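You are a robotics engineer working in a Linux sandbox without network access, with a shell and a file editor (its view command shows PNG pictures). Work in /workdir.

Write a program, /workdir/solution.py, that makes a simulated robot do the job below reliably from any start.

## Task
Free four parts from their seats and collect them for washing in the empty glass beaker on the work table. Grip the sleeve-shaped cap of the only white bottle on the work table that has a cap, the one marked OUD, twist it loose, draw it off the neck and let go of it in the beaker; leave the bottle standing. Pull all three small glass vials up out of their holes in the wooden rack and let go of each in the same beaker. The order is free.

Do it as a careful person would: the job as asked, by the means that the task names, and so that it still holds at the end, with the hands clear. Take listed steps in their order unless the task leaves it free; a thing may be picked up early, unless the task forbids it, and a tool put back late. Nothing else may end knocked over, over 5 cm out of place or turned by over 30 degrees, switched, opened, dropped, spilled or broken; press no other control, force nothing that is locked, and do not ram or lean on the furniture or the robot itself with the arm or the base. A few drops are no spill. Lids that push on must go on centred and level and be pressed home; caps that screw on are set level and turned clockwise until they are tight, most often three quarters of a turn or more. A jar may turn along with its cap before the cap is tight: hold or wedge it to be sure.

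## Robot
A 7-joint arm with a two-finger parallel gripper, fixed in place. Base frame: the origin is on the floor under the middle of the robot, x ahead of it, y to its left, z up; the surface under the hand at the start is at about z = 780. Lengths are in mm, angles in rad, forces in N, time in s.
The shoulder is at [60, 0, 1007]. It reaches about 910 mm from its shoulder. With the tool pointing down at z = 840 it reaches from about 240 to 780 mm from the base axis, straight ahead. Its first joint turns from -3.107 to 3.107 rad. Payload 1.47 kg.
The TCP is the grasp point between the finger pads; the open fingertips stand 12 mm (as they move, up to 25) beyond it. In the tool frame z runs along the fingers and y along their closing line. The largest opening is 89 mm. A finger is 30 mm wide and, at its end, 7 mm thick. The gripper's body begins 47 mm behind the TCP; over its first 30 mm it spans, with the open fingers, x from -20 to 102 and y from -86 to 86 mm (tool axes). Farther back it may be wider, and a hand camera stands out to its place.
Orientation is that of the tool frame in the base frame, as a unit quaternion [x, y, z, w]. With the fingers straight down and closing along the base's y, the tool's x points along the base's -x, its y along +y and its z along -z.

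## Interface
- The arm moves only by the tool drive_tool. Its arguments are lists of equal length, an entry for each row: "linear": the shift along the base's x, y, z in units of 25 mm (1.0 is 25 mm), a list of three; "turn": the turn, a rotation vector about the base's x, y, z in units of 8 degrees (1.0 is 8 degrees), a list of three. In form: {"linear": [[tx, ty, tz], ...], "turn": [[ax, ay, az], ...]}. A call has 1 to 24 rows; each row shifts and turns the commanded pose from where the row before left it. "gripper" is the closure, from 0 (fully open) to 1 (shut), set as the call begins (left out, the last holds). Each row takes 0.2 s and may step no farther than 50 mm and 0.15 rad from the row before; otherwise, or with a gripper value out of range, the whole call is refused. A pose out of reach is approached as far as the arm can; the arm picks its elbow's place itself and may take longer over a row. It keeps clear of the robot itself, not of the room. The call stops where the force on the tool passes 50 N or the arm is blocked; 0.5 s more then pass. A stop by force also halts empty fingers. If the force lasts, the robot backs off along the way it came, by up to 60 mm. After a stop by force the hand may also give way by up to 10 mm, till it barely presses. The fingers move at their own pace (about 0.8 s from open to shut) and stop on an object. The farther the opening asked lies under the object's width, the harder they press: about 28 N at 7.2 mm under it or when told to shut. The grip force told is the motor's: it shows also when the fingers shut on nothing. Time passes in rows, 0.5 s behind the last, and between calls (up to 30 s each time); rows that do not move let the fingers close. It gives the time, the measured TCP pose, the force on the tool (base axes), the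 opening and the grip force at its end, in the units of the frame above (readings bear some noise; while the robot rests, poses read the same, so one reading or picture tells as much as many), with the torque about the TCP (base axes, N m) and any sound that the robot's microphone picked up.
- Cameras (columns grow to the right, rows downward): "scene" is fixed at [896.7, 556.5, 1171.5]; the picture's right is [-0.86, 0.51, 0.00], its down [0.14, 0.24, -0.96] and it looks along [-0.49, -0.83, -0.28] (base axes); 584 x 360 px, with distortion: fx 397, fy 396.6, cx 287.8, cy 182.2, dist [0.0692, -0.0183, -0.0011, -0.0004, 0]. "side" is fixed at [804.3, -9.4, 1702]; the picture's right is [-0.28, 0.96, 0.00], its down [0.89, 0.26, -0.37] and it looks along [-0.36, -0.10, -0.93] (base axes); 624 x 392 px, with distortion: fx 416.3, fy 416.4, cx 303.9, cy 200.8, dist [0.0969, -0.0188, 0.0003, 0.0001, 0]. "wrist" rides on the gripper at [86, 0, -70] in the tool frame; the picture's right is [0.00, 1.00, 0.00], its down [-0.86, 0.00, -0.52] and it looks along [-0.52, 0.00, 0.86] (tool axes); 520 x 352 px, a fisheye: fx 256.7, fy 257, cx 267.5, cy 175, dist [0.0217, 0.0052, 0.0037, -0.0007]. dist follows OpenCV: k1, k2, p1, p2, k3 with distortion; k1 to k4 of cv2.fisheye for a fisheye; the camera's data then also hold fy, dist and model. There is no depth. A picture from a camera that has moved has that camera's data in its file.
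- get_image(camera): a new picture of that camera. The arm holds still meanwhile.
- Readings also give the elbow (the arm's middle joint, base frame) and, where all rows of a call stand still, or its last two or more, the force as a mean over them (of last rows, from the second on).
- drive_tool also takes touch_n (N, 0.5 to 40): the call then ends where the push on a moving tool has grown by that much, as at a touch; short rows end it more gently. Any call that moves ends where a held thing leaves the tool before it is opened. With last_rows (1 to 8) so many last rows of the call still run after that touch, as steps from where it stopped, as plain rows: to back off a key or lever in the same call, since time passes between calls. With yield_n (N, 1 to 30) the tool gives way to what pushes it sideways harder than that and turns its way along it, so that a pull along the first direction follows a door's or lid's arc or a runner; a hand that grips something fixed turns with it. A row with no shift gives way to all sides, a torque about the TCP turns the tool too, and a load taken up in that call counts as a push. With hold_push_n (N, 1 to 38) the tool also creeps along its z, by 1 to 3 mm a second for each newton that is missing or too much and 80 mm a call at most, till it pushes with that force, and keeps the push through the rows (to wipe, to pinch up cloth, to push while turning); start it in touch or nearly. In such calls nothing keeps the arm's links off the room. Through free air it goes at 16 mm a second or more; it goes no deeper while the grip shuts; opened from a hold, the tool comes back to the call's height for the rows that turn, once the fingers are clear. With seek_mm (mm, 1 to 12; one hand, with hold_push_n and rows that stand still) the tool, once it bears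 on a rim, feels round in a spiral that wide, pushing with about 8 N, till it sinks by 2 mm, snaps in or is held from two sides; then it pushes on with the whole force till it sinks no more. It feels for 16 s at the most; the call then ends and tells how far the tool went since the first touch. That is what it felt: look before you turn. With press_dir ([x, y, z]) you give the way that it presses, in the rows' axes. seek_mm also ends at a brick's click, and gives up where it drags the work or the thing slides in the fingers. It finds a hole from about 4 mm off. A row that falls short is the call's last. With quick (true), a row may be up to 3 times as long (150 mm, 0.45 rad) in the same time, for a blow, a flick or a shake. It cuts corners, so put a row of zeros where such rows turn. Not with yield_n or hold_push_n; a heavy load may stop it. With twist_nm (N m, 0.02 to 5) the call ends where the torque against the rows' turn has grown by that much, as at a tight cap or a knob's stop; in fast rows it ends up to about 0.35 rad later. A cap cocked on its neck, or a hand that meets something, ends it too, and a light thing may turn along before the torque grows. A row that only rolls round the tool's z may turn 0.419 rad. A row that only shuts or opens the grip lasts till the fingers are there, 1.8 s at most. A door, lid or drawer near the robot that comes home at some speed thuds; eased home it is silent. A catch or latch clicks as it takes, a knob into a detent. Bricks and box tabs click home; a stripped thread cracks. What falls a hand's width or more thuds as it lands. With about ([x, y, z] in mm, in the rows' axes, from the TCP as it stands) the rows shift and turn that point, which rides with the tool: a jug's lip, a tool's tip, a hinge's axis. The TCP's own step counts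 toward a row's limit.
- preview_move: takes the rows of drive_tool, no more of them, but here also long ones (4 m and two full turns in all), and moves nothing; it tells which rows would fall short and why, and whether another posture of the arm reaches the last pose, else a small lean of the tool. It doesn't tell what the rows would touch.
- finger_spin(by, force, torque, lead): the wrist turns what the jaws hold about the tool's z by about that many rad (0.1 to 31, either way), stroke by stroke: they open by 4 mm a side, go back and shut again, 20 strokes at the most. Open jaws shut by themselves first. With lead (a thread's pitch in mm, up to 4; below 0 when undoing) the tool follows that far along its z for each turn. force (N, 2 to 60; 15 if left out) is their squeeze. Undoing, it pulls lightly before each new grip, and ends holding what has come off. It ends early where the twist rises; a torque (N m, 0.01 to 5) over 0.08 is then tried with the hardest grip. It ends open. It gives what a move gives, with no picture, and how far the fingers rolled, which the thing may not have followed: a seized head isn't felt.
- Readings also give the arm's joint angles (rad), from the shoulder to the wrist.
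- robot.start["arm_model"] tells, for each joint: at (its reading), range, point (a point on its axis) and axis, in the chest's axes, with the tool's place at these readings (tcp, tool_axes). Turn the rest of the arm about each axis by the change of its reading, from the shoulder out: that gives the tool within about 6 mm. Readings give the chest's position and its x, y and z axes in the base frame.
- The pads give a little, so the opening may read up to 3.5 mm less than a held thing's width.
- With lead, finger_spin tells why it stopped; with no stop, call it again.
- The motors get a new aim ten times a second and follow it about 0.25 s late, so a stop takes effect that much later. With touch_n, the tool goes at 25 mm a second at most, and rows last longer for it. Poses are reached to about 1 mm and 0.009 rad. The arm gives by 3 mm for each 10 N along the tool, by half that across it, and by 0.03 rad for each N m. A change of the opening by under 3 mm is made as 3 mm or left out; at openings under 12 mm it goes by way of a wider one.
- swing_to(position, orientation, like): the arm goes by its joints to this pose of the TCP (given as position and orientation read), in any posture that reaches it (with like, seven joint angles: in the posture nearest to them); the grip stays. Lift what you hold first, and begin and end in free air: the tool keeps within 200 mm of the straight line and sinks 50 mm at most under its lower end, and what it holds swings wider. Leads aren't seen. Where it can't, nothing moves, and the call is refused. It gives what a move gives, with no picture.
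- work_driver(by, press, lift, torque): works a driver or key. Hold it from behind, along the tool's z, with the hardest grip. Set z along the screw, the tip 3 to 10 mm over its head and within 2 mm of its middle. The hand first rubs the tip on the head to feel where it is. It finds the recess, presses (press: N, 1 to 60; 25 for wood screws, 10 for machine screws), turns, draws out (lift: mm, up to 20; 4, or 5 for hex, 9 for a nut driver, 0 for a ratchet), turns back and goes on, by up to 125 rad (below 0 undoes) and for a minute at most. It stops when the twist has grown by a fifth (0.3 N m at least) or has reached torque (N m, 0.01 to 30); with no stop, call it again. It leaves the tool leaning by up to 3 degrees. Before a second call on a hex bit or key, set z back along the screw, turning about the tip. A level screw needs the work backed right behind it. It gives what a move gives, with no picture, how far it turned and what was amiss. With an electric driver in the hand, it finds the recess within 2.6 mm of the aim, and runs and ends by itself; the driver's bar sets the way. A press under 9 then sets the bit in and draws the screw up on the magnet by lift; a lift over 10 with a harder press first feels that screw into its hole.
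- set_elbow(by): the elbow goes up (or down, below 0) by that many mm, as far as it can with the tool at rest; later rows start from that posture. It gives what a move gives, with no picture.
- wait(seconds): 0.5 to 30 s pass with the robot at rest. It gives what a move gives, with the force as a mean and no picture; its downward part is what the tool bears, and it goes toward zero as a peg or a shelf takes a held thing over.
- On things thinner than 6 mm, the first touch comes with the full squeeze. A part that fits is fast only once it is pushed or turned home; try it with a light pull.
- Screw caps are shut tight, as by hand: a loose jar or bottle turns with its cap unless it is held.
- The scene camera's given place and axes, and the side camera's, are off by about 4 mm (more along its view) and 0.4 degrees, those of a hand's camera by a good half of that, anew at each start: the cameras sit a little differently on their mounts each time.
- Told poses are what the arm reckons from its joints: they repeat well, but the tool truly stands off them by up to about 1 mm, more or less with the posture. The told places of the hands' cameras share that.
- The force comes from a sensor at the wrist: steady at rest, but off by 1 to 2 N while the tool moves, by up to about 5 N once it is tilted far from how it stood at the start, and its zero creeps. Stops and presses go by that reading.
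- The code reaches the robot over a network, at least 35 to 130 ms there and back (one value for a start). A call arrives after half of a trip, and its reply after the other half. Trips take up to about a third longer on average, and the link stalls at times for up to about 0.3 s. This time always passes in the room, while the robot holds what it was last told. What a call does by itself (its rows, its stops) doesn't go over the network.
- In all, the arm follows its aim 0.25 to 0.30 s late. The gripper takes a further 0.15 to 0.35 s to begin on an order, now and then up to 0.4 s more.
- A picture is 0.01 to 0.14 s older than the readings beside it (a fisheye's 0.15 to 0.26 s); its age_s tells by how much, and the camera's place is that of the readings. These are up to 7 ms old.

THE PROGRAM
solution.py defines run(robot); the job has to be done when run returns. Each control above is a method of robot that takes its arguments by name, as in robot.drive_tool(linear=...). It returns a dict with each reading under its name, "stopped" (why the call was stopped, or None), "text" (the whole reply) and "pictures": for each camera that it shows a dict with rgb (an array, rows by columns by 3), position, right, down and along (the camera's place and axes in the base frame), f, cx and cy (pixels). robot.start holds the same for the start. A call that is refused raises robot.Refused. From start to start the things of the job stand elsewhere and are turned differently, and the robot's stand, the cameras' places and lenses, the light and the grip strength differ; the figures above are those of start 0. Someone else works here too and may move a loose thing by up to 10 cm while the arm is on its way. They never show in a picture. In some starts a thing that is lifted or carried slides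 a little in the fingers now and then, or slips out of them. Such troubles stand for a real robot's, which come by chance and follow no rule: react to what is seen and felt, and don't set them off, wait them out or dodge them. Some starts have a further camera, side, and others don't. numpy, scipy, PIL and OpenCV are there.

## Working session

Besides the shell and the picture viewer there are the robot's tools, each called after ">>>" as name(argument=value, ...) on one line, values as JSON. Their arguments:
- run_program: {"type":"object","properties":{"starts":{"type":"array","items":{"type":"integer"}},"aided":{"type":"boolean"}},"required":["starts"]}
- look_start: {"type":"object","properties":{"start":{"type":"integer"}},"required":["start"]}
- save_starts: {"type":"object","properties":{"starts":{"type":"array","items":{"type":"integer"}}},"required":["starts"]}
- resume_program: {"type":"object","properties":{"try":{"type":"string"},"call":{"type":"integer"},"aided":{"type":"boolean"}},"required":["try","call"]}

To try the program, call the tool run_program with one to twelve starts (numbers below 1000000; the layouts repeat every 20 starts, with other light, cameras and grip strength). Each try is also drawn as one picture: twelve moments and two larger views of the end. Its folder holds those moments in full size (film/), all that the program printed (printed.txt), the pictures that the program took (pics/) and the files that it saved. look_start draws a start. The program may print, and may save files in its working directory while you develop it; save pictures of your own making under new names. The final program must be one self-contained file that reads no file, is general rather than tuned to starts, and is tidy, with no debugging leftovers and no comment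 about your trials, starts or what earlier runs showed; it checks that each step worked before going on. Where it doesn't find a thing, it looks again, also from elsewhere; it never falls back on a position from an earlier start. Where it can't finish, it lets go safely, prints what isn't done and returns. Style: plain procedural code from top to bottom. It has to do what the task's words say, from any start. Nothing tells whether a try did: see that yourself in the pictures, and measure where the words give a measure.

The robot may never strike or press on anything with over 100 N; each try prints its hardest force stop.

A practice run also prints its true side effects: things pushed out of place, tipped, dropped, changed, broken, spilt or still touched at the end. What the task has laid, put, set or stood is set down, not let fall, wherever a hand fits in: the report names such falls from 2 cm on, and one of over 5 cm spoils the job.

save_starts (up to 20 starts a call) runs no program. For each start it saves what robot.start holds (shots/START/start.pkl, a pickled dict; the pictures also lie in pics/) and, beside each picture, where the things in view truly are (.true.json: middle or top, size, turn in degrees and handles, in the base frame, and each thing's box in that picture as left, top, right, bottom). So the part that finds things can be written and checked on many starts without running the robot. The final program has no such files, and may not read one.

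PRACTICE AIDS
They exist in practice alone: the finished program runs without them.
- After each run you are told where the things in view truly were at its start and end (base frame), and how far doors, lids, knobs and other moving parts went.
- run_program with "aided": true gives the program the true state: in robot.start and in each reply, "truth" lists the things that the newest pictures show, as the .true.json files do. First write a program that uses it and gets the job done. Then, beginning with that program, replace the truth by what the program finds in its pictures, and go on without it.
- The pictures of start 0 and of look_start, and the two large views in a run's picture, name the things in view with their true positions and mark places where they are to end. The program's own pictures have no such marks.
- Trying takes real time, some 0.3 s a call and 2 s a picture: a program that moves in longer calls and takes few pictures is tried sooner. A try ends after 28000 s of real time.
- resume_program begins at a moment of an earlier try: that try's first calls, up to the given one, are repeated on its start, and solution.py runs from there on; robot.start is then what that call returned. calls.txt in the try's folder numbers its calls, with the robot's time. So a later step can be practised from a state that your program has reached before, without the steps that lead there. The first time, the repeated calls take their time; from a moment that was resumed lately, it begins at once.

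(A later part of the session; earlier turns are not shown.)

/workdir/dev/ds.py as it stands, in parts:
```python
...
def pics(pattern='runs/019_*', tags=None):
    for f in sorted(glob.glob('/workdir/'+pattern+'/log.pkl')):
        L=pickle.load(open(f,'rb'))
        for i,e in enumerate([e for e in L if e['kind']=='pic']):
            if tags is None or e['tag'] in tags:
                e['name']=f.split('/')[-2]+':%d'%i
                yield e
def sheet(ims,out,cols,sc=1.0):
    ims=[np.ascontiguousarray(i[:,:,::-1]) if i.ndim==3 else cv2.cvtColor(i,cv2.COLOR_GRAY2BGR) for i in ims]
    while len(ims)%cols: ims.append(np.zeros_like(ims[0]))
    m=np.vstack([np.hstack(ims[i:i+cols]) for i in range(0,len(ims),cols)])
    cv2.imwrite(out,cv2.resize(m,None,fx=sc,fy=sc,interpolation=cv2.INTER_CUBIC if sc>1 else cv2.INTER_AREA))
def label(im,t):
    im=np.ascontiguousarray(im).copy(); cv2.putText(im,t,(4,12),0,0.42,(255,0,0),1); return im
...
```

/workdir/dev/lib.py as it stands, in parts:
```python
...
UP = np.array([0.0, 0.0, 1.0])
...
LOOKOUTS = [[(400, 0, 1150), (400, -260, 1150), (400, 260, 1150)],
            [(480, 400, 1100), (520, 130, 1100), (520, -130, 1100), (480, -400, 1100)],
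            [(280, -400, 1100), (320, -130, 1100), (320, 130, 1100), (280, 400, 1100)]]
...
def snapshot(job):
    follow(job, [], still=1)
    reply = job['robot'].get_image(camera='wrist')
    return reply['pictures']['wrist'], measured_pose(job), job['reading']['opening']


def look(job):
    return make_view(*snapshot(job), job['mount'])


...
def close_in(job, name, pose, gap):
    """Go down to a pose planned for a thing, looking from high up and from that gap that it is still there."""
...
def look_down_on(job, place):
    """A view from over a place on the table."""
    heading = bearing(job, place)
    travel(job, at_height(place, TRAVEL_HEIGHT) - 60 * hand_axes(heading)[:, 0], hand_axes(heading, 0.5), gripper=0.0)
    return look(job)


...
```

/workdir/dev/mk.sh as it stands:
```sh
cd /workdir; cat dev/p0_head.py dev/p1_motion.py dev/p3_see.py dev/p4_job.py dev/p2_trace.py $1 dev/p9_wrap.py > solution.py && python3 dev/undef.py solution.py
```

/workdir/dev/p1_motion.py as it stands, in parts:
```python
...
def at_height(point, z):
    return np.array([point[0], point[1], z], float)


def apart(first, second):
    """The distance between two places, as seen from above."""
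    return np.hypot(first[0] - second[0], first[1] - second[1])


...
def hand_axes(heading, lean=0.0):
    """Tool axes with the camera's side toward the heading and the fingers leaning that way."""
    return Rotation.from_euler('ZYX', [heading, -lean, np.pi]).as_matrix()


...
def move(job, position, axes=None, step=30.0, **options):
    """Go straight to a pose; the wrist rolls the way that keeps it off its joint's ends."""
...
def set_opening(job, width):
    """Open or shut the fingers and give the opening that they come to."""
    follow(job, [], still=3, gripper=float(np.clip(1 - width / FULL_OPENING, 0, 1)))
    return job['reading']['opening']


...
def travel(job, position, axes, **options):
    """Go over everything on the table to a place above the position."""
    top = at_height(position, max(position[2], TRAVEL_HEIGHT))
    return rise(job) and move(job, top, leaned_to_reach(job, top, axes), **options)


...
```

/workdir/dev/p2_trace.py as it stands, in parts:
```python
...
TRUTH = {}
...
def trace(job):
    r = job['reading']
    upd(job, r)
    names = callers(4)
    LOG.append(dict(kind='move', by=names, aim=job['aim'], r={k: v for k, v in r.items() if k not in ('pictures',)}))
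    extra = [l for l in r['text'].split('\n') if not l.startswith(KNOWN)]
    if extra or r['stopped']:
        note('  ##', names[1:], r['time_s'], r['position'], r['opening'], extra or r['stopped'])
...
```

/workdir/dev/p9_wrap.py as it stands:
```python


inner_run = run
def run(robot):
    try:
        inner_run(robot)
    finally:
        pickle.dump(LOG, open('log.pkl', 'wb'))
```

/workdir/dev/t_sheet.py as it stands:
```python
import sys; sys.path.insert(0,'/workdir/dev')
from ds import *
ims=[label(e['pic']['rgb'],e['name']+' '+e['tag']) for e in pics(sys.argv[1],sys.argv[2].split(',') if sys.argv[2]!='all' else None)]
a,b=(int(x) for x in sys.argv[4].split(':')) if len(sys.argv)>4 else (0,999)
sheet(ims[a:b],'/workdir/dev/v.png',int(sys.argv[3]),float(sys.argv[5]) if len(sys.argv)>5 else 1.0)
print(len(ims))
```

>>> run_program(starts=[200,201,203,204,205,208,209,211,212,213,214,215])

```text
start 200: the program ran to its end; ended at 286 s after 173 calls; force stops 0; side effects: none; picture: runs/021_start200/film.png
truly, at the start (base frame, mm): perfume stock bottle middle [578.0, -232.0, 853.0], turned -93.0 degrees; beaker top [632.0, -55.0, 784.0], turned -150.0 degrees; glass vial middle [675.0, 50.0, 804.0], turned 90.0 degrees; glass vial middle [753.0, 50.0, 804.0], turned 90.0 degrees; glass vial middle [727.0, 50.0, 804.0], turned 90.0 degrees; bottle cap middle [578.0, -232.0, 922.0], turned -93.0 degrees; lab beaker middle [634.0, -54.0, 827.0], turned -150.0 degrees
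truly, at the end (base frame, mm): perfume stock bottle middle [578.0, -232.0, 853.0], turned -92.0 degrees; beaker top [632.0, -56.0, 784.0], turned -149.0 degrees; glass vial middle [639.0, -72.0, 802.0], turned 171.0 degrees; glass vial middle [619.0, -75.0, 802.0], turned 149.0 degrees; glass vial middle [616.0, -54.0, 802.0], turned 85.0 degrees; lab beaker middle [634.0, -55.0, 827.0], turned -149.0 degrees; bottle cap middle [637.0, -51.0, 797.0], turned -157.0 degrees; vial rack middle [740.0, 50.0, 790.0], turned 0.0 degrees
cap True
vials 3

start 201: the program ran to its end; ended at 288 s after 174 calls; force stops 0; side effects: none; picture: runs/021_start201/film.png
truly, at the start (base frame, mm): perfume stock bottle middle [533.0, -269.0, 853.0], turned -89.0 degrees; beaker top [654.0, -33.0, 784.0], turned -90.0 degrees; glass vial middle [575.0, 100.0, 804.0], turned 90.0 degrees; glass vial middle [627.0, 100.0, 804.0], turned 90.0 degrees; bottle cap middle [533.0, -269.0, 922.0], turned -89.0 degrees
truly, at the end (base frame, mm): perfume stock bottle middle [533.0, -270.0, 853.0], turned -87.0 degrees; beaker top [654.0, -34.0, 784.0], turned -89.0 degrees; glass vial middle [661.0, -48.0, 802.0], turned -117.0 degrees; glass vial middle [645.0, -47.0, 802.0], turned 146.0 degrees; glass vial middle [638.0, -32.0, 802.0], turned 75.0 degrees; lab beaker middle [654.0, -32.0, 827.0], turned -89.0 degrees; bottle cap middle [659.0, -27.0, 797.0], turned -138.0 degrees; vial rack middle [640.0, 100.0, 790.0], turned 0.0 degrees; vial stopper middle [894.0, -121.0, 794.0], turned -130.0 degrees; vial stopper middle [895.0, -114.0, 785.0], turned -127.0 degrees; vial stopper middle [900.0, -112.0, 788.0], turned -173.0 degrees; vial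 stopper middle [894.0, -116.0, 789.0], turned -145.0 degrees; vial stopper middle [895.0, -125.0, 788.0], turned -4.0 degrees; vial stopper middle [913.0, -112.0, 788.0], turned -118.0 degrees; vial stopper middle [905.0, -104.0, 794.0], turned -103.0 degrees; vial stopper middle [906.0, -156.0, 788.0], turned -111.0 degrees
cap True
vials 3

start 203: the program ran to its end; ended at 321 s after 171 calls; force stops 0; side effects: none; picture: runs/021_start203/film.png
truly, at the start (base frame, mm): perfume stock bottle middle [471.0, 83.0, 853.0], turned 120.0 degrees; beaker top [615.0, -275.0, 784.0], turned 15.0 degrees; glass vial middle [525.0, 250.0, 804.0], turned 90.0 degrees; glass vial middle [603.0, 250.0, 804.0], turned 90.0 degrees; glass vial middle [577.0, 250.0, 804.0], turned 90.0 degrees; bottle cap middle [471.0, 83.0, 922.0], turned 120.0 degrees; vial rack middle [590.0, 250.0, 790.0], turned 0.0 degrees
truly, at the end (base frame, mm): perfume stock bottle middle [472.0, 83.0, 853.0], turned 121.0 degrees; beaker top [615.0, -275.0, 784.0], turned 15.0 degrees; glass vial middle [627.0, -290.0, 790.0], turned -52.0 degrees; lab beaker middle [613.0, -276.0, 827.0], turned 15.0 degrees; bottle cap middle [622.0, -270.0, 797.0], turned 2.0 degrees; taped carton middle [861.0, -130.0, 894.0], turned -90.0 degrees; chipped board middle [883.0, -204.0, 786.0], turned -90.0 degrees; vial stopper middle [853.0, 0.0, 785.0], turned -36.0 degrees; vial stopper middle [857.0, -6.0, 788.0], turned -111.0 degrees; vial stopper middle [868.0, -12.0, 789.0], turned -92.0 degrees; vial stopper middle [845.0, 25.0, 788.0], turned -4.0 degrees; vial stopper middle [856.0, 19.0, 787.0], turned -124.0 degrees; vial stopper middle [874.0, -8.0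, 795.0], turned 45.0 degrees; vial stopper middle [844.0, 34.0, 789.0], turned -145.0 degrees; vial stopper middle [844.0, 29.0, 794.0], turned -130.0 degrees
cap True
vials 3

start 204: the program ran to its end; ended at 298 s after 172 calls; force stops 0; side effects: none; picture: runs/021_start204/film.png
truly, at the start (base frame, mm): perfume stock bottle middle [623.0, -4.0, 853.0], turned 20.0 degrees; beaker top [460.0, -147.0, 784.0], turned 23.0 degrees; glass vial middle [625.0, 100.0, 804.0], turned 90.0 degrees; glass vial middle [703.0, 100.0, 804.0], turned 90.0 degrees; glass vial middle [677.0, 100.0, 804.0], turned 90.0 degrees; bottle cap middle [623.0, -4.0, 922.0], turned 20.0 degrees
truly, at the end (base frame, mm): perfume stock bottle middle [624.0, -4.0, 853.0], turned 21.0 degrees; beaker top [460.0, -147.0, 784.0], turned 23.0 degrees; glass vial middle [463.0, -163.0, 802.0], turned 145.0 degrees; glass vial middle [447.0, -158.0, 802.0], turned 120.0 degrees; glass vial middle [446.0, -142.0, 802.0], turned 84.0 degrees; lab beaker middle [458.0, -148.0, 827.0], turned 23.0 degrees; bottle cap middle [466.0, -142.0, 797.0], turned -95.0 degrees; vial rack middle [690.0, 100.0, 790.0], turned 0.0 degrees
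cap True
vials 3

start 205: the program ran to its end; ended at 325 s after 189 calls; force stops 0; side effects: none; picture: runs/021_start205/film.png
truly, at the start (base frame, mm): perfume stock bottle middle [716.0, 281.0, 853.0], turned 72.0 degrees; beaker top [514.0, -123.0, 784.0], turned 84.0 degrees; bottle cap middle [716.0, 281.0, 922.0], turned 72.0 degrees
truly, at the end (base frame, mm): perfume stock bottle middle [716.0, 281.0, 853.0], turned 73.0 degrees; beaker top [514.0, -123.0, 784.0], turned 84.0 degrees; glass vial middle [513.0, -146.0, 802.0], turned -122.0 degrees; glass vial middle [501.0, -131.0, 802.0], turned 110.0 degrees; glass vial middle [527.0, -135.0, 802.0], turned -139.0 degrees; lab beaker middle [514.0, -125.0, 827.0], turned 84.0 degrees; bottle cap middle [527.0, -113.0, 797.0], turned -60.0 degrees; vial rack middle [690.0, 200.0, 790.0], turned 0.0 degrees
cap True
vials 3

start 208: the program ran to its end; ended at 298 s after 173 calls; force stops 0; side effects: none; picture: runs/021_start208/film.png
truly, at the start (base frame, mm): perfume stock bottle middle [477.0, -330.0, 853.0], turned 18.0 degrees; beaker top [370.0, -310.0, 784.0], turned 118.0 degrees; glass vial middle [475.0, 50.0, 804.0], turned 90.0 degrees; glass vial middle [553.0, 50.0, 804.0], turned 90.0 degrees; bottle cap middle [477.0, -330.0, 922.0], turned 18.0 degrees; lab beaker middle [371.0, -312.0, 827.0], turned 118.0 degrees
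truly, at the end (base frame, mm): perfume stock bottle middle [478.0, -331.0, 853.0], turned 20.0 degrees; beaker top [370.0, -311.0, 784.0], turned 118.0 degrees; glass vial middle [355.0, -318.0, 838.0], turned 140.0 degrees; glass vial middle [355.0, -318.0, 802.0], turned 111.0 degrees; lab beaker middle [371.0, -312.0, 827.0], turned 118.0 degrees; bottle cap middle [382.0, -313.0, 797.0], turned -63.0 degrees; vial rack middle [540.0, 50.0, 790.0], turned 0.0 degrees
cap True
vials 3

start 209: the program ran to its end; ended at 316 s after 173 calls; force stops 0; side effects: none; picture: runs/021_start209/film.png
truly, at the start (base frame, mm): perfume stock bottle middle [535.0, -185.0, 853.0], turned 157.0 degrees; beaker top [691.0, -241.0, 784.0], turned -119.0 degrees; glass vial middle [675.0, 50.0, 804.0], turned 90.0 degrees; glass vial middle [753.0, 50.0, 804.0], turned 90.0 degrees; glass vial middle [727.0, 50.0, 804.0], turned 90.0 degrees; bottle cap middle [535.0, -185.0, 922.0], turned 157.0 degrees
truly, at the end (base frame, mm): perfume stock bottle middle [537.0, -187.0, 853.0], turned 158.0 degrees; beaker top [691.0, -241.0, 784.0], turned -119.0 degrees; glass vial middle [693.0, -258.0, 802.0], turned -172.0 degrees; glass vial middle [678.0, -251.0, 802.0], turned 130.0 degrees; glass vial middle [676.0, -234.0, 802.0], turned 67.0 degrees; lab beaker middle [692.0, -240.0, 827.0], turned -119.0 degrees; bottle cap middle [698.0, -237.0, 797.0], turned 86.0 degrees; vial rack middle [741.0, 50.0, 790.0], turned 0.0 degrees; taped carton middle [1011.0, -330.0, 894.0], turned -90.0 degrees; vial stopper middle [994.0, -171.0, 794.0], turned -130.0 degrees; vial stopper middle [995.0, -164.0, 785.0], turned -127.0 degrees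; vial stopper middle [994.0, -166.0, 789.0], turned -145.0 degrees; vial stopper middle [995.0, -175.0, 788.0], turned -4.0 degrees; vial stopper middle [1006.0, -206.0, 788.0], turned -111.0 degrees; vial stopper middle [1003.0, -200.0, 785.0], turned -36.0 degrees; vial stopper middle [1005.0, -181.0, 787.0], turned -124.0 degrees
cap True
vials 3

start 211: the program ran to its end; ended at 315 s after 172 calls; force stops 0; side effects: none; picture: runs/021_start211/film.png
truly, at the start (base frame, mm): perfume stock bottle middle [513.0, 164.0, 853.0], turned 166.0 degrees; beaker top [653.0, -192.0, 784.0], turned 150.0 degrees; glass vial middle [625.0, 150.0, 804.0], turned 90.0 degrees; glass vial middle [703.0, 150.0, 804.0], turned 90.0 degrees; glass vial middle [677.0, 150.0, 804.0], turned 90.0 degrees; lab beaker middle [654.0, -193.0, 827.0], turned 150.0 degrees; bottle cap middle [513.0, 164.0, 922.0], turned 166.0 degrees
truly, at the end (base frame, mm): perfume stock bottle middle [512.0, 164.0, 853.0], turned 168.0 degrees; beaker top [653.0, -192.0, 784.0], turned 150.0 degrees; glass vial middle [657.0, -208.0, 802.0], turned -168.0 degrees; glass vial middle [641.0, -202.0, 802.0], turned 131.0 degrees; glass vial middle [637.0, -187.0, 802.0], turned 71.0 degrees; lab beaker middle [654.0, -193.0, 827.0], turned 150.0 degrees; bottle cap middle [658.0, -187.0, 797.0], turned 42.0 degrees; taped carton middle [961.0, -230.0, 894.0], turned -90.0 degrees; vial rack middle [690.0, 150.0, 790.0], turned 0.0 degrees; vial stopper middle [944.0, -71.0, 794.0], turned -130.0 degrees; vial stopper middle [956.0, -106.0, 788.0], turned -111.0 degrees; vial stopper middle [945.0, -75.0, 788.0], turned -4.0 degrees; vial stopper middle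 [944.0, -66.0, 789.0], turned -145.0 degrees; vial stopper middle [953.0, -100.0, 785.0], turned -36.0 degrees; vial stopper middle [945.0, -64.0, 785.0], turned -127.0 degrees; vial stopper middle [965.0, -123.0, 785.0], turned -85.0 degrees
cap True
vials 3

start 212: the program ran to its end; ended at 296 s after 172 calls; force stops 0; side effects: none; picture: runs/021_start212/film.png
truly, at the start (base frame, mm): perfume stock bottle middle [387.0, 103.0, 853.0], turned 79.0 degrees; beaker top [596.0, -18.0, 784.0], turned 27.0 degrees; glass vial middle [475.0, 200.0, 804.0], turned 90.0 degrees; glass vial middle [553.0, 200.0, 804.0], turned 90.0 degrees; glass vial middle [527.0, 200.0, 804.0], turned 90.0 degrees; bottle cap middle [387.0, 103.0, 922.0], turned 79.0 degrees
truly, at the end (base frame, mm): perfume stock bottle middle [387.0, 103.0, 853.0], turned 80.0 degrees; beaker top [596.0, -18.0, 784.0], turned 27.0 degrees; glass vial middle [580.0, -17.0, 802.0], turned 89.0 degrees; glass vial middle [587.0, -33.0, 802.0], turned 111.0 degrees; glass vial middle [603.0, -31.0, 802.0], turned -153.0 degrees; lab beaker middle [594.0, -19.0, 827.0], turned 27.0 degrees; bottle cap middle [600.0, -12.0, 797.0], turned -16.0 degrees; vial rack middle [540.0, 200.0, 790.0], turned 0.0 degrees; vial stopper middle [794.0, -21.0, 794.0], turned -130.0 degrees; vial stopper middle [795.0, -14.0, 785.0], turned -127.0 degrees; vial stopper middle [794.0, -16.0, 789.0], turned -145.0 degrees; vial stopper middle [795.0, -25.0, 788.0], turned -4.0 degrees; vial stopper middle [800.0, -12.0, 788.0], turned -173.0 degrees; vial stopper middle [806.0, -56.0, 788.0], turned -111.0 degrees; vial stopper middle [805.0, -31.0, 787.0], turned -124.0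 degrees; taped carton middle [811.0, -180.0, 894.0], turned -90.0 degrees
cap True
vials 3

start 213: the program ran to its end; ended at 297 s after 171 calls; force stops 0; side effects: none; picture: runs/021_start213/film.png
truly, at the start (base frame, mm): perfume stock bottle middle [379.0, -151.0, 853.0], turned -36.0 degrees; beaker top [469.0, -330.0, 784.0], turned 105.0 degrees; glass vial middle [475.0, 50.0, 804.0], turned 90.0 degrees; glass vial middle [553.0, 50.0, 804.0], turned 90.0 degrees; glass vial middle [527.0, 50.0, 804.0], turned 90.0 degrees; bottle cap middle [379.0, -151.0, 922.0], turned -36.0 degrees; vial rack middle [540.0, 50.0, 790.0], turned 0.0 degrees
truly, at the end (base frame, mm): perfume stock bottle middle [379.0, -151.0, 853.0], turned -35.0 degrees; beaker top [469.0, -330.0, 784.0], turned 105.0 degrees; glass vial middle [457.0, -321.0, 802.0], turned 65.0 degrees; glass vial middle [454.0, -336.0, 802.0], turned 85.0 degrees; glass vial middle [466.0, -346.0, 802.0], turned 132.0 degrees; lab beaker middle [469.0, -332.0, 827.0], turned 105.0 degrees; bottle cap middle [476.0, -327.0, 797.0], turned -132.0 degrees; taped carton middle [811.0, -330.0, 894.0], turned -90.0 degrees; vial rack middle [540.0, 50.0, 790.0], turned 0.0 degrees; vial stopper middle [794.0, -171.0, 794.0], turned -130.0 degrees; vial stopper middle [806.0, -206.0, 788.0], turned -111.0 degrees; vial stopper middle [795.0, -175.0, 788.0], turned -4.0 degrees; vial stopper middle [803.0, -200.0, 785.0], turned -36.0 degrees; vial stopper middle [794.0, -166.0, 789.0], turned -145.0 degrees; vial stopper middle [815.0, -223.0, 785.0], turned -85.0 degrees; vial stopper middle [795.0, -164.0, 785.0], turned -127.0 degrees
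cap True
vials 3

start 214: the program ran to its end; ended at 357 s after 205 calls; force stops 0; side effects: none; picture: runs/021_start214/film.png
truly, at the start (base frame, mm): perfume stock bottle middle [801.0, -96.0, 853.0], turned 29.0 degrees; beaker top [521.0, -209.0, 784.0], turned 39.0 degrees; glass vial middle [625.0, 150.0, 804.0], turned 90.0 degrees; glass vial middle [703.0, 150.0, 804.0], turned 90.0 degrees; glass vial middle [677.0, 150.0, 804.0], turned 90.0 degrees; lab beaker middle [520.0, -210.0, 827.0], turned 39.0 degrees
truly, at the end (base frame, mm): perfume stock bottle middle [801.0, -97.0, 853.0], turned 31.0 degrees; beaker top [521.0, -209.0, 784.0], turned 39.0 degrees; glass vial middle [518.0, -225.0, 802.0], turned -167.0 degrees; glass vial middle [508.0, -219.0, 802.0], turned 125.0 degrees; glass vial middle [501.0, -202.0, 802.0], turned 51.0 degrees; lab beaker middle [520.0, -210.0, 827.0], turned 39.0 degrees; bottle cap middle [532.0, -199.0, 797.0], turned -80.0 degrees
cap True
vials 3

start 215: the program ran to its end; ended at 304 s after 170 calls; force stops 0; side effects: none; picture: runs/021_start215/film.png
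truly, at the start (base frame, mm): perfume stock bottle middle [479.0, -235.0, 853.0], turned 99.0 degrees; beaker top [552.0, -79.0, 784.0], turned 112.0 degrees; glass vial middle [525.0, 100.0, 804.0], turned 90.0 degrees; glass vial middle [603.0, 100.0, 804.0], turned 90.0 degrees; glass vial middle [577.0, 100.0, 804.0], turned 90.0 degrees; bottle cap middle [479.0, -235.0, 922.0], turned 99.0 degrees; lab beaker middle [553.0, -81.0, 827.0], turned 112.0 degrees
truly, at the end (base frame, mm): perfume stock bottle middle [479.0, -235.0, 853.0], turned 101.0 degrees; beaker top [552.0, -79.0, 784.0], turned 112.0 degrees; glass vial middle [557.0, -95.0, 802.0], turned -160.0 degrees; glass vial middle [537.0, -99.0, 802.0], turned 117.0 degrees; glass vial middle [531.0, -76.0, 826.0], turned 81.0 degrees; lab beaker middle [553.0, -81.0, 827.0], turned 112.0 degrees; bottle cap middle [548.0, -75.0, 797.0], turned 46.0 degrees; vial rack middle [590.0, 100.0, 790.0], turned 0.0 degrees; vial stopper middle [844.0, -121.0, 794.0], turned -130.0 degrees; vial stopper middle [845.0, -114.0, 785.0], turned -127.0 degrees; vial stopper middle [844.0, -116.0, 789.0], turned -145.0 degrees; vial stopper middle [850.0, -112.0, 788.0], turned -173.0 degrees; vial stopper middle [845.0, -125.0, 788.0], turned -4.0 degrees; vial stopper middle [856.0, -156.0, 788.0], turned -111.0 degrees; vial stopper middle [863.0, -112.0, 788.0], turned -118.0 degrees; vial stopper middle [855.0, -131.0, 787.0], turned -124.0 degrees
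cap True
vials 3
```

```bash
cd /workdir/dev; cat > t_sum.py <<'E'
import sys,glob,re,collections
for d in sorted(glob.glob('/workdir/runs/'+sys.argv[1])):
    L=open(d+'/trace.txt').read().split('\n'); S=collections.defaultdict(list); ev=[]
    for i,l in enumerate(L):
        w=l.split()
        if l.startswith('see'):
            side=w[4]!='rack' and any(x.startswith('see '+w[1]+' ') and ' again rack' in x for x in L)
            if not side: S[w[3][0]+':'+w[4]].append(float(w[5]))
            m=re.search(r' d ([\d.]+)',l)
            if m and float(m.group(1))>4 and (not side or float(w[5])>0.5): ev.append(l)
        elif '##' in l or '!!' in l or (l.startswith('release') and w[1]!='0'): ev.append(l[:150])
    print(d.split('/')[-1],' '.join('%s %.2f'%(k,min(v)) for k,v in S.items()))
    for e in ev: print('     ',e)
E
python3 t_sum.py '021*'; python3 - <<'E'
import sys; sys.path.insert(0,'/workdir/dev')
from ds import *
import itertools
ims=[]
for r,g in itertools.groupby(pics('runs/021_*'),lambda e:e['name'].split(':')[0]):
    e=list(g)[-1]; ims.append(label(cv2.resize(e['pic']['rgb'][90:220,200:330],None,fx=2.5,fy=2.5,interpolation=cv2.INTER_CUBIC),r))
sheet(ims,'/workdir/dev/v.png',4)
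E
grep release ../runs/021_start208/trace.txt ../runs/021_start215/trace.txt ../runs/021_start203/trace.txt
```

```text
021_start200 f:beaker 0.78 f:bottle 0.71 f:rack 0.91 a:bottle 0.57 a:beaker 0.74 a:rack 0.57 a:vial 0.73
021_start201 f:beaker 0.78 f:bottle 0.65 f:rack 0.92 a:bottle 0.49 a:beaker 0.77 a:rack 0.56 a:vial 0.71
021_start203 f:beaker 0.81 f:bottle 0.75 f:rack 0.75 a:bottle 0.54 a:beaker 0.69 a:rack 0.56 a:vial 0.78
021_start204 f:beaker 0.86 f:bottle 0.75 f:rack 0.85 a:bottle 0.49 a:beaker 0.67 a:rack 0.56 a:vial 0.70
021_start205 f:beaker 0.81 f:bottle 0.83 f:rack 0.91 a:bottle 0.58 a:beaker 0.65 a:rack 0.62 a:vial 0.78
        ## ['move', 'close_in', 'deliver'] 259.7 [510.2, -127.1, 866.1] 11.5 ["stopped in row 20: the force on the tool changed by as much as was asked; the
021_start208 f:beaker 0.84 f:bottle 0.61 f:rack 0.88 a:bottle 0.45 a:beaker 0.71 a:rack 0.57 a:vial 0.77
021_start209 f:beaker 0.72 f:bottle 0.76 f:rack 0.80 a:bottle 0.59 a:beaker 0.70 a:rack 0.51 a:vial 0.72
      see 9 135.0 again beaker 0.7 [ 691.5  -242.79] d 4.7 
021_start211 f:beaker 0.78 f:bottle 0.73 f:rack 0.76 a:bottle 0.59 a:beaker 0.71 a:rack 0.54 a:vial 0.78
021_start212 f:beaker 0.81 f:bottle 0.67 f:rack 0.74 a:bottle 0.54 a:beaker 0.64 a:rack 0.54 a:vial 0.82
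      see 3 26.7 again bottle 0.69 [387.58 101.08] d 4.3 
021_start213 f:beaker 0.81 f:bottle 0.67 f:rack 0.76 a:bottle 0.48 a:beaker 0.65 a:rack 0.54 a:vial 0.77
021_start214 f:beaker 0.81 f:bottle 0.71 f:rack 0.88 a:bottle 0.59 a:beaker 0.59 a:rack 0.57 a:vial 0.69
021_start215 f:beaker 0.76 f:bottle 0.73 f:rack 0.73 a:bottle 0.46 a:beaker 0.65 a:rack 0.52 a:vial 0.74
../runs/021_start208/trace.txt:release 0 True 0.0 [369.8, -310.9, 862.6] 24.5 [-164.79   -0.  ] [9.3  1.93]
../runs/021_start208/trace.txt:release 0 True 0.0 [363.2, -313.5, 864.4] 11.2 [29.83  0.  ] [-13.82  -8.43]
../runs/021_start208/trace.txt:release 0 True 0.0 [366.2, -305.6, 864.0] 11.5 [-45.09   0.  ] [-11.37  11.29]
../runs/021_start208/trace.txt:release 0 True 0.0 [364.1, -313.0, 864.2] 11.2 [30.05 -0.  ] [-14.07  -7.57]
../runs/021_start215/trace.txt:release 0 True 0.0 [552.1, -80.4, 862.9] 24.1 [-129.    0.] [5.89 7.68]
../runs/021_start215/trace.txt:release 0 True 0.0 [547.9, -83.9, 863.4] 11.8 [51.08  0.  ] [ -9.71 -12.87]
../runs/021_start215/trace.txt:release 0 True 0.0 [545.7, -77.7, 864.2] 11.8 [-8.89  0.  ] [-15.96   2.53]
../runs/021_start215/trace.txt:release 0 True 0.0 [554.4, -85.5, 863.5] 11.8 [111.06   0.  ] [  6.15 -15.26]
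../runs/021_start203/trace.txt:release 0 True 0.0 [615.1, -274.7, 861.7] 24.9 [-146.27   -0.  ] [6.85 4.55]
../runs/021_start203/trace.txt:release 0 True 0.0 [608.8, -278.3, 864.4] 12.0 [33.67  0.  ] [-14.01  -8.25]
../runs/021_start203/trace.txt:release 0 True 0.0 [615.2, -280.7, 863.7] 11.1 [93.77  0.  ] [  1.96 -15.52]
../runs/021_start203/trace.txt:release 0 True 0.0 [609.4, -271.4, 863.9] 11.7 [-26.3   0. ] [-14.62   7.07]
```

View /workdir/dev/v.png

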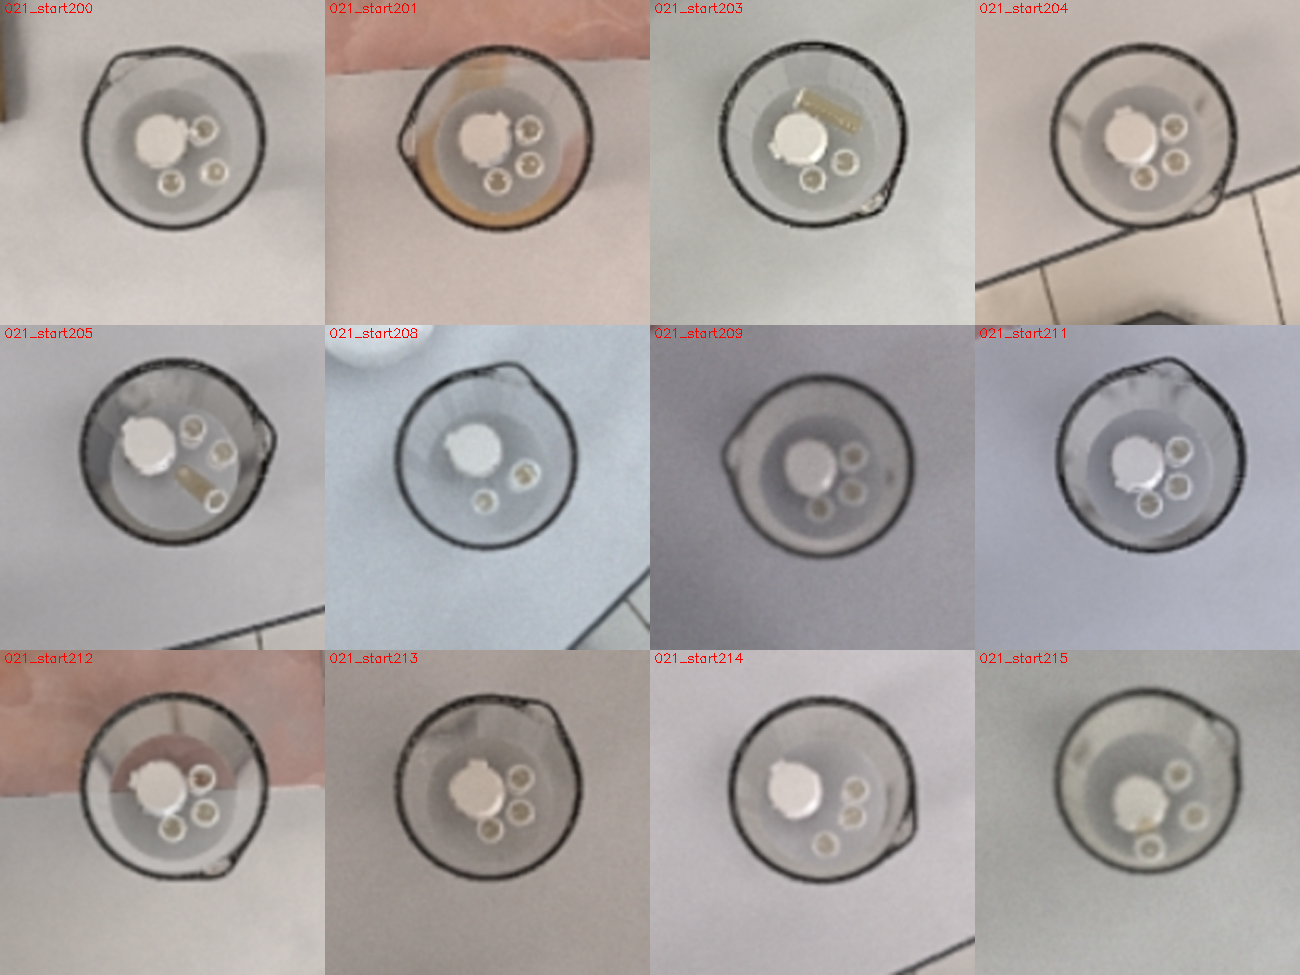

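```bash
cd /workdir/dev && cat > t_held.py <<'E'
import sys; sys.path.insert(0,'/workdir/dev')
from ds import *
import itertools
ims=[]
for r,g in itertools.groupby(pics('runs/'+sys.argv[1]),lambda e:e['name'].split(':')[0]):
    g=[e for e in g if e['tag'].startswith('still_there.close_in.deliver') and e['pose'][0][2]<990][:4]
    for e in g: ims.append(label(cv2.resize(e['pic']['rgb'][175:295,218:318],None,fx=1.8,fy=1.8,interpolation=cv2.INTER_CUBIC),e['name'][9:]))
sheet(ims,'/workdir/dev/v.png',8)
E
python3 t_held.py '021*'
```

```text
(no output)
```

View /workdir/dev/v.png

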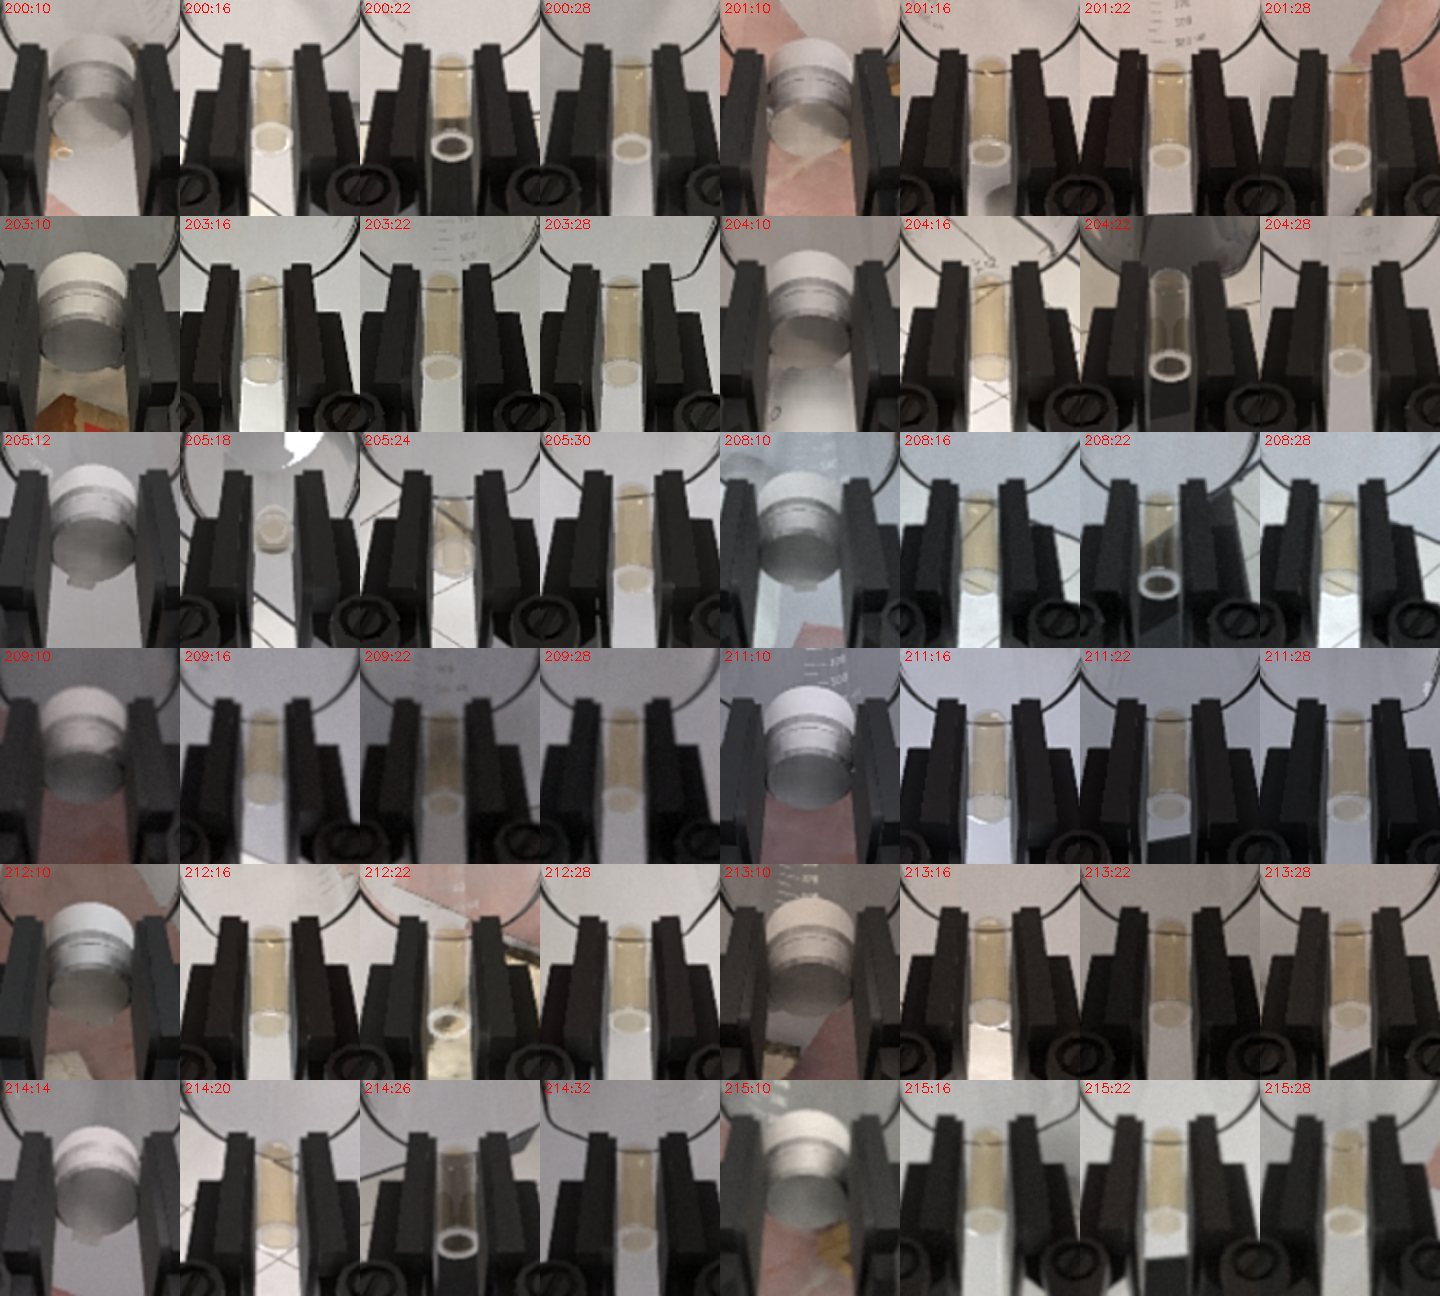

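```bash
cd /workdir/dev && grep '^vial' ../runs/021_start205/trace.txt; cat > x_drop.py <<'E'


def deliver(job, body):
    rng = np.random.default_rng(int(job['reading']['time_s'] * 10))
    n = job['drops'] = job.get('drops', 0) + 1
    p, a = job['aim']
    if n == 3:
        move(job, p + rng.uniform(0, 60) * UP)
    else:
        q = p + rng.uniform(0.0, 0.75) * (at_height(job['beaker'], p[2]) - p)
        travel(job, q, a)
    set_opening(job, job['reading']['opening'] + 6)
    job['reading'] = job['robot'].wait(seconds=2); trace(job)
    p = job['aim'][0]
    job['tag'] = 'lost'
    look_down_on(job, p)
    job['tag'] = 'resurvey'
    vs = list(TRUTH['vials'])
    for place in np.array(LOOKOUTS[0], float):
        travel(job, place, hand_axes(place[1] / 2600, 0.8), step=45)
        snapshot(job); vs += TRUTH['vials']
    old = job.setdefault('old', [])
    ts = [TRUTH['bottle cap']] if n == 1 else [v for v in vs if not (abs(v['centre'][2] - 804) < 1.5 and v['tilt'] < 5) and all(apart(v['centre'], o) > 3 for o in old)]
    print('drop', n, p.round(), [(t['centre'], t['tilt']) for t in ts[:1]])
    if ts:
        old.append(ts[0]['centre'])
        job['tag'] = 'stray'
        look_down_on(job, np.array(ts[0]['centre'][:2]))
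        if apart(ts[0]['centre'], job['bottle']) > 160:
            job['tag'] = 'stray_near'
            move(job, job['aim'][0] - 85 * UP, touch_n=4); look(job)
    job['tag'] = None
    return True
E
sh mk.sh dev/x_drop.py
```

```text
vial [703.87 200.61] [ 0.97 40.  ]
vial [677.81 200.35] [30.97 20.  ]
vial [625.88 200.14] [0.44 0.  ]
unused ['CAP_LENGTH', 'traceback']
lines 955 long [511, 800, 801, 869, 901, 906, 911, 937]
```

>>> run_program(starts=[20,23,31,33,37,39], aided=true)

```text
start 20: the program ran to its end; ended at 292 s after 204 calls; force stops 0; side effects: bottle oud/cap tipped; picture: runs/022_start20/film.png
truly, at the start (base frame, mm): perfume stock bottle middle [578.0, -232.0, 853.0], turned -93.0 degrees; beaker top [632.0, -55.0, 784.0], turned -150.0 degrees; glass vial middle [675.0, 50.0, 804.0], turned 90.0 degrees; glass vial middle [753.0, 50.0, 804.0], turned 90.0 degrees; glass vial middle [727.0, 50.0, 804.0], turned 90.0 degrees
truly, at the end (base frame, mm): perfume stock bottle middle [579.0, -232.0, 853.0], turned -92.0 degrees; beaker top [632.0, -55.0, 784.0], turned -150.0 degrees; glass vial middle [675.0, 50.0, 804.0], turned 90.0 degrees; glass vial middle [764.0, 60.0, 806.0], turned 107.0 degrees; glass vial middle [727.0, 50.0, 804.0], turned 90.0 degrees; lab beaker middle [634.0, -54.0, 827.0], turned -150.0 degrees; bottle cap middle [562.0, -154.0, 793.0], turned -62.0 degrees; vial rack middle [740.0, 50.0, 790.0], turned 0.0 degrees
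drop 1 [ 591. -214. 1010.] [([562.0, -154.0, 793.0], 180)]
cap True
drop 2 [ 754.   47. 1010.] [([764.0, 60.0, 806.0], 90)]
vials 1

start 23: the program ran to its end; ended at 392 s after 236 calls; force stops 0; side effects: bottle oud/cap tipped; picture: runs/022_start23/film.png
truly, at the start (base frame, mm): perfume stock bottle middle [471.0, 83.0, 853.0], turned 120.0 degrees; beaker top [615.0, -275.0, 784.0], turned 15.0 degrees; glass vial middle [525.0, 250.0, 804.0], turned 90.0 degrees; glass vial middle [603.0, 250.0, 804.0], turned 90.0 degrees; glass vial middle [577.0, 250.0, 804.0], turned 90.0 degrees; bottle cap middle [471.0, 83.0, 922.0], turned 120.0 degrees; vial rack middle [590.0, 250.0, 790.0], turned 0.0 degrees
truly, at the end (base frame, mm): perfume stock bottle middle [471.0, 83.0, 853.0], turned 121.0 degrees; beaker top [615.0, -275.0, 784.0], turned 15.0 degrees; glass vial middle [606.0, -109.0, 798.0], turned 89.0 degrees; glass vial middle [583.0, 123.0, 798.0], turned 88.0 degrees; lab beaker middle [613.0, -276.0, 827.0], turned 15.0 degrees; bottle cap middle [558.0, -321.0, 793.0], turned -156.0 degrees; taped carton middle [861.0, -130.0, 894.0], turned -90.0 degrees; chipped board middle [883.0, -204.0, 786.0], turned -90.0 degrees; vial stopper middle [853.0, 0.0, 785.0], turned -36.0 degrees; vial stopper middle [857.0, -6.0, 788.0], turned -111.0 degrees; vial stopper middle [868.0, -12.0, 789.0], turned -92.0 degrees; vial stopper middle [845.0, 25.0, 788.0], turned -4.0 degrees; vial stopper middle [856.0, 19.0, 787.0], turned -124.0 degrees; vial stopper middle [844.0, 34.0, 789.0], turned -145.0 degrees; vial stopper middle [844.0, 29.0, 794.0], turned -130.0 degrees; vial stopper middle [872.0, 7.0, 797.0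], turned -16.0 degrees
drop 1 [ 495.   45. 1010.] [([558.0, -321.0, 793.0], 180)]
cap True
drop 2 [ 615. -110. 1010.] [([606.0, -109.0, 798.0], 0)]
drop 3 [586. 250. 875.] []
drop 4 [ 594.  126. 1010.] [([583.0, 123.0, 798.0], 0)]
drop 5 [ 581.  -48. 1010.] [([571.0, -48.0, 798.0], 0)]
vials 4

start 31: the program ran to its end; ended at 367 s after 241 calls; force stops 0; side effects: none; picture: runs/022_start31/film.png
truly, at the start (base frame, mm): perfume stock bottle middle [513.0, 164.0, 853.0], turned 166.0 degrees; beaker top [653.0, -192.0, 784.0], turned 150.0 degrees; glass vial middle [625.0, 150.0, 804.0], turned 90.0 degrees; glass vial middle [703.0, 150.0, 804.0], turned 90.0 degrees; glass vial middle [677.0, 150.0, 804.0], turned 90.0 degrees; lab beaker middle [655.0, -193.0, 827.0], turned 150.0 degrees; bottle cap middle [513.0, 164.0, 922.0], turned 166.0 degrees
truly, at the end (base frame, mm): perfume stock bottle middle [513.0, 164.0, 853.0], turned 168.0 degrees; beaker top [653.0, -192.0, 784.0], turned 150.0 degrees; glass vial middle [627.0, -17.0, 798.0], turned 90.0 degrees; glass vial middle [694.0, 95.0, 798.0], turned 88.0 degrees; glass vial middle [661.0, -11.0, 798.0], turned 33.0 degrees; lab beaker middle [655.0, -193.0, 827.0], turned 150.0 degrees; bottle cap middle [594.0, -51.0, 793.0], turned -139.0 degrees; taped carton middle [961.0, -230.0, 894.0], turned -90.0 degrees; vial rack middle [690.0, 150.0, 790.0], turned 0.0 degrees; vial stopper middle [944.0, -70.0, 794.0], turned -130.0 degrees; vial stopper middle [957.0, -106.0, 788.0], turned -111.0 degrees; vial stopper middle [945.0, -75.0, 788.0], turned -4.0 degrees; vial stopper middle [944.0, -66.0, 789.0], turned -145.0 degrees; vial stopper middle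 [953.0, -100.0, 785.0], turned -36.0 degrees; vial stopper middle [945.0, -64.0, 785.0], turned -127.0 degrees; vial stopper middle [965.0, -123.0, 785.0], turned -85.0 degrees
drop 1 [ 602.  -48. 1010.] [([594.0, -51.0, 793.0], 0)]
cap True
drop 2 [ 703.   97. 1010.] [([694.0, 95.0, 798.0], 0)]
drop 3 [686. 150. 885.] []
drop 4 [ 671.  -11. 1010.] [([661.0, -11.0, 798.0], 0)]
drop 5 [ 636.  124. 1010.] [([627.0, -17.0, 798.0], 0)]
vials 4

start 33: the program ran to its end; ended at 342 s after 226 calls; force stops 0; side effects: bottle oud/cap tipped; picture: runs/022_start33/film.png
truly, at the start (base frame, mm): perfume stock bottle middle [379.0, -151.0, 853.0], turned -36.0 degrees; beaker top [469.0, -330.0, 784.0], turned 105.0 degrees; glass vial middle [475.0, 50.0, 804.0], turned 90.0 degrees; glass vial middle [553.0, 50.0, 804.0], turned 90.0 degrees; glass vial middle [527.0, 50.0, 804.0], turned 90.0 degrees; bottle cap middle [379.0, -151.0, 922.0], turned -36.0 degrees; vial rack middle [540.0, 50.0, 790.0], turned 0.0 degrees
truly, at the end (base frame, mm): perfume stock bottle middle [380.0, -151.0, 853.0], turned -35.0 degrees; beaker top [469.0, -330.0, 784.0], turned 105.0 degrees; glass vial middle [462.0, -36.0, 786.0], turned 134.0 degrees; glass vial middle [512.0, -115.0, 798.0], turned 88.0 degrees; glass vial middle [458.0, -76.0, 786.0], turned -132.0 degrees; lab beaker middle [469.0, -332.0, 827.0], turned 105.0 degrees; bottle cap middle [480.0, -147.0, 793.0], turned -76.0 degrees; taped carton middle [811.0, -330.0, 894.0], turned -90.0 degrees; vial rack middle [540.0, 50.0, 790.0], turned 0.0 degrees; vial stopper middle [794.0, -171.0, 794.0], turned -130.0 degrees; vial stopper middle [806.0, -206.0, 788.0], turned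 -111.0 degrees; vial stopper middle [795.0, -175.0, 788.0], turned -4.0 degrees; vial stopper middle [794.0, -166.0, 789.0], turned -145.0 degrees; vial stopper middle [803.0, -200.0, 785.0], turned -36.0 degrees; vial stopper middle [815.0, -223.0, 785.0], turned -85.0 degrees; vial stopper middle [795.0, -164.0, 785.0], turned -127.0 degrees
drop 1 [ 388. -159. 1010.] [([480.0, -147.0, 793.0], 90)]
cap True
drop 2 [ 521. -115. 1010.] [([512.0, -115.0, 798.0], 0)]
drop 3 [536.  50. 880.] []
drop 4 [ 522.  -33. 1010.] [([458.0, -76.0, 786.0], 91)]
drop 5 [ 481.  -26. 1010.] [([462.0, -36.0, 786.0], 90)]
vials 4

start 37: the program ran to its end; ended at 356 s after 227 calls; force stops 0; side effects: none; picture: runs/022_start37/film.png
truly, at the start (base frame, mm): perfume stock bottle middle [716.0, 37.0, 853.0], turned 118.0 degrees; beaker top [607.0, -277.0, 784.0], turned 85.0 degrees; glass vial middle [575.0, 150.0, 804.0], turned 90.0 degrees; glass vial middle [653.0, 150.0, 804.0], turned 90.0 degrees; glass vial middle [627.0, 150.0, 804.0], turned 90.0 degrees; vial rack middle [640.0, 150.0, 790.0], turned 0.0 degrees; bottle cap middle [716.0, 37.0, 922.0], turned 118.0 degrees
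truly, at the end (base frame, mm): perfume stock bottle middle [716.0, 37.0, 853.0], turned 119.0 degrees; beaker top [607.0, -277.0, 784.0], turned 85.0 degrees; glass vial middle [590.0, -123.0, 798.0], turned 90.0 degrees; glass vial middle [645.0, 7.0, 786.0], turned 22.0 degrees; glass vial middle [613.0, -55.0, 798.0], turned 98.0 degrees; lab beaker middle [607.0, -279.0, 827.0], turned 85.0 degrees; bottle cap middle [671.0, -85.0, 793.0], turned 162.0 degrees; taped carton middle [911.0, -230.0, 894.0], turned -90.0 degrees; vial stopper middle [915.0, -123.0, 785.0], turned -85.0 degrees; vial stopper middle [906.0, -106.0, 788.0], turned -111.0 degrees; vial stopper middle [903.0, -100.0, 785.0], turned -36.0 degrees; vial stopper middle [894.0, -71.0, 794.0], turned -130.0 degrees; vial stopper middle [895.0, -75.0, 788.0], turned -4.0 degrees; vial stopper middle [918.0, -112.0, 789.0], turned -92.0 degrees; vial stopper middle [894.0, -66.0, 789.0], turned -145.0 degrees; vial stopper middle [905.0, -81.0, 787.0], turned -124.0 degrees
drop 1 [ 680.  -84. 1010.] [([671.0, -85.0, 793.0], 0)]
cap True
drop 2 [ 646.   28. 1010.] [([645.0, 7.0, 786.0], 91)]
drop 3 [636. 150. 904.] []
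drop 4 [ 622.  -55. 1010.] [([613.0, -55.0, 798.0], 0)]
drop 5 [ 599. -123. 1010.] [([590.0, -123.0, 798.0], 0)]
vials 4

start 39: the program ran to its end; ended at 446 s after 290 calls; force stops 0; side effects: bottle oud/cap tipped; bottle oud/cap on the floor; picture: runs/022_start39/film.png
truly, at the start (base frame, mm): perfume stock bottle middle [586.0, -260.0, 853.0], turned -54.0 degrees; beaker top [483.0, -85.0, 784.0], turned -98.0 degrees; glass vial middle [625.0, 100.0, 804.0], turned 90.0 degrees; glass vial middle [703.0, 100.0, 804.0], turned 90.0 degrees; glass vial middle [677.0, 100.0, 804.0], turned 90.0 degrees; lab beaker middle [483.0, -83.0, 827.0], turned -98.0 degrees; bottle cap middle [586.0, -260.0, 922.0], turned -54.0 degrees
truly, at the end (base frame, mm): perfume stock bottle middle [586.0, -260.0, 853.0], turned -53.0 degrees; beaker top [483.0, -85.0, 784.0], turned -98.0 degrees; glass vial middle [544.0, 30.0, 786.0], turned -26.0 degrees; glass vial middle [560.0, -14.0, 786.0], turned 121.0 degrees; glass vial middle [656.0, 82.0, 818.0], turned 84.0 degrees; lab beaker middle [483.0, -83.0, 827.0], turned -98.0 degrees; vial rack middle [690.0, 100.0, 790.0], turned 0.0 degrees
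drop 1 [ 593. -262. 1010.] [([585.0, -258.0, 980.0], 0)]
cap True
drop 2 [ 558.  -23. 1010.] [([560.0, -14.0, 786.0], 90)]
drop 3 [686. 100. 862.] []
drop 4 [ 664.   81. 1010.] [([655.0, 82.0, 818.0], 0)]
drop 5 [ 558.    8. 1010.] [([544.0, 30.0, 786.0], 91)]
vials 4
```

```bash
cd /workdir/dev && python3 t_sheet.py 'runs/022_*' stray 3 0:12
```

```text
22
```

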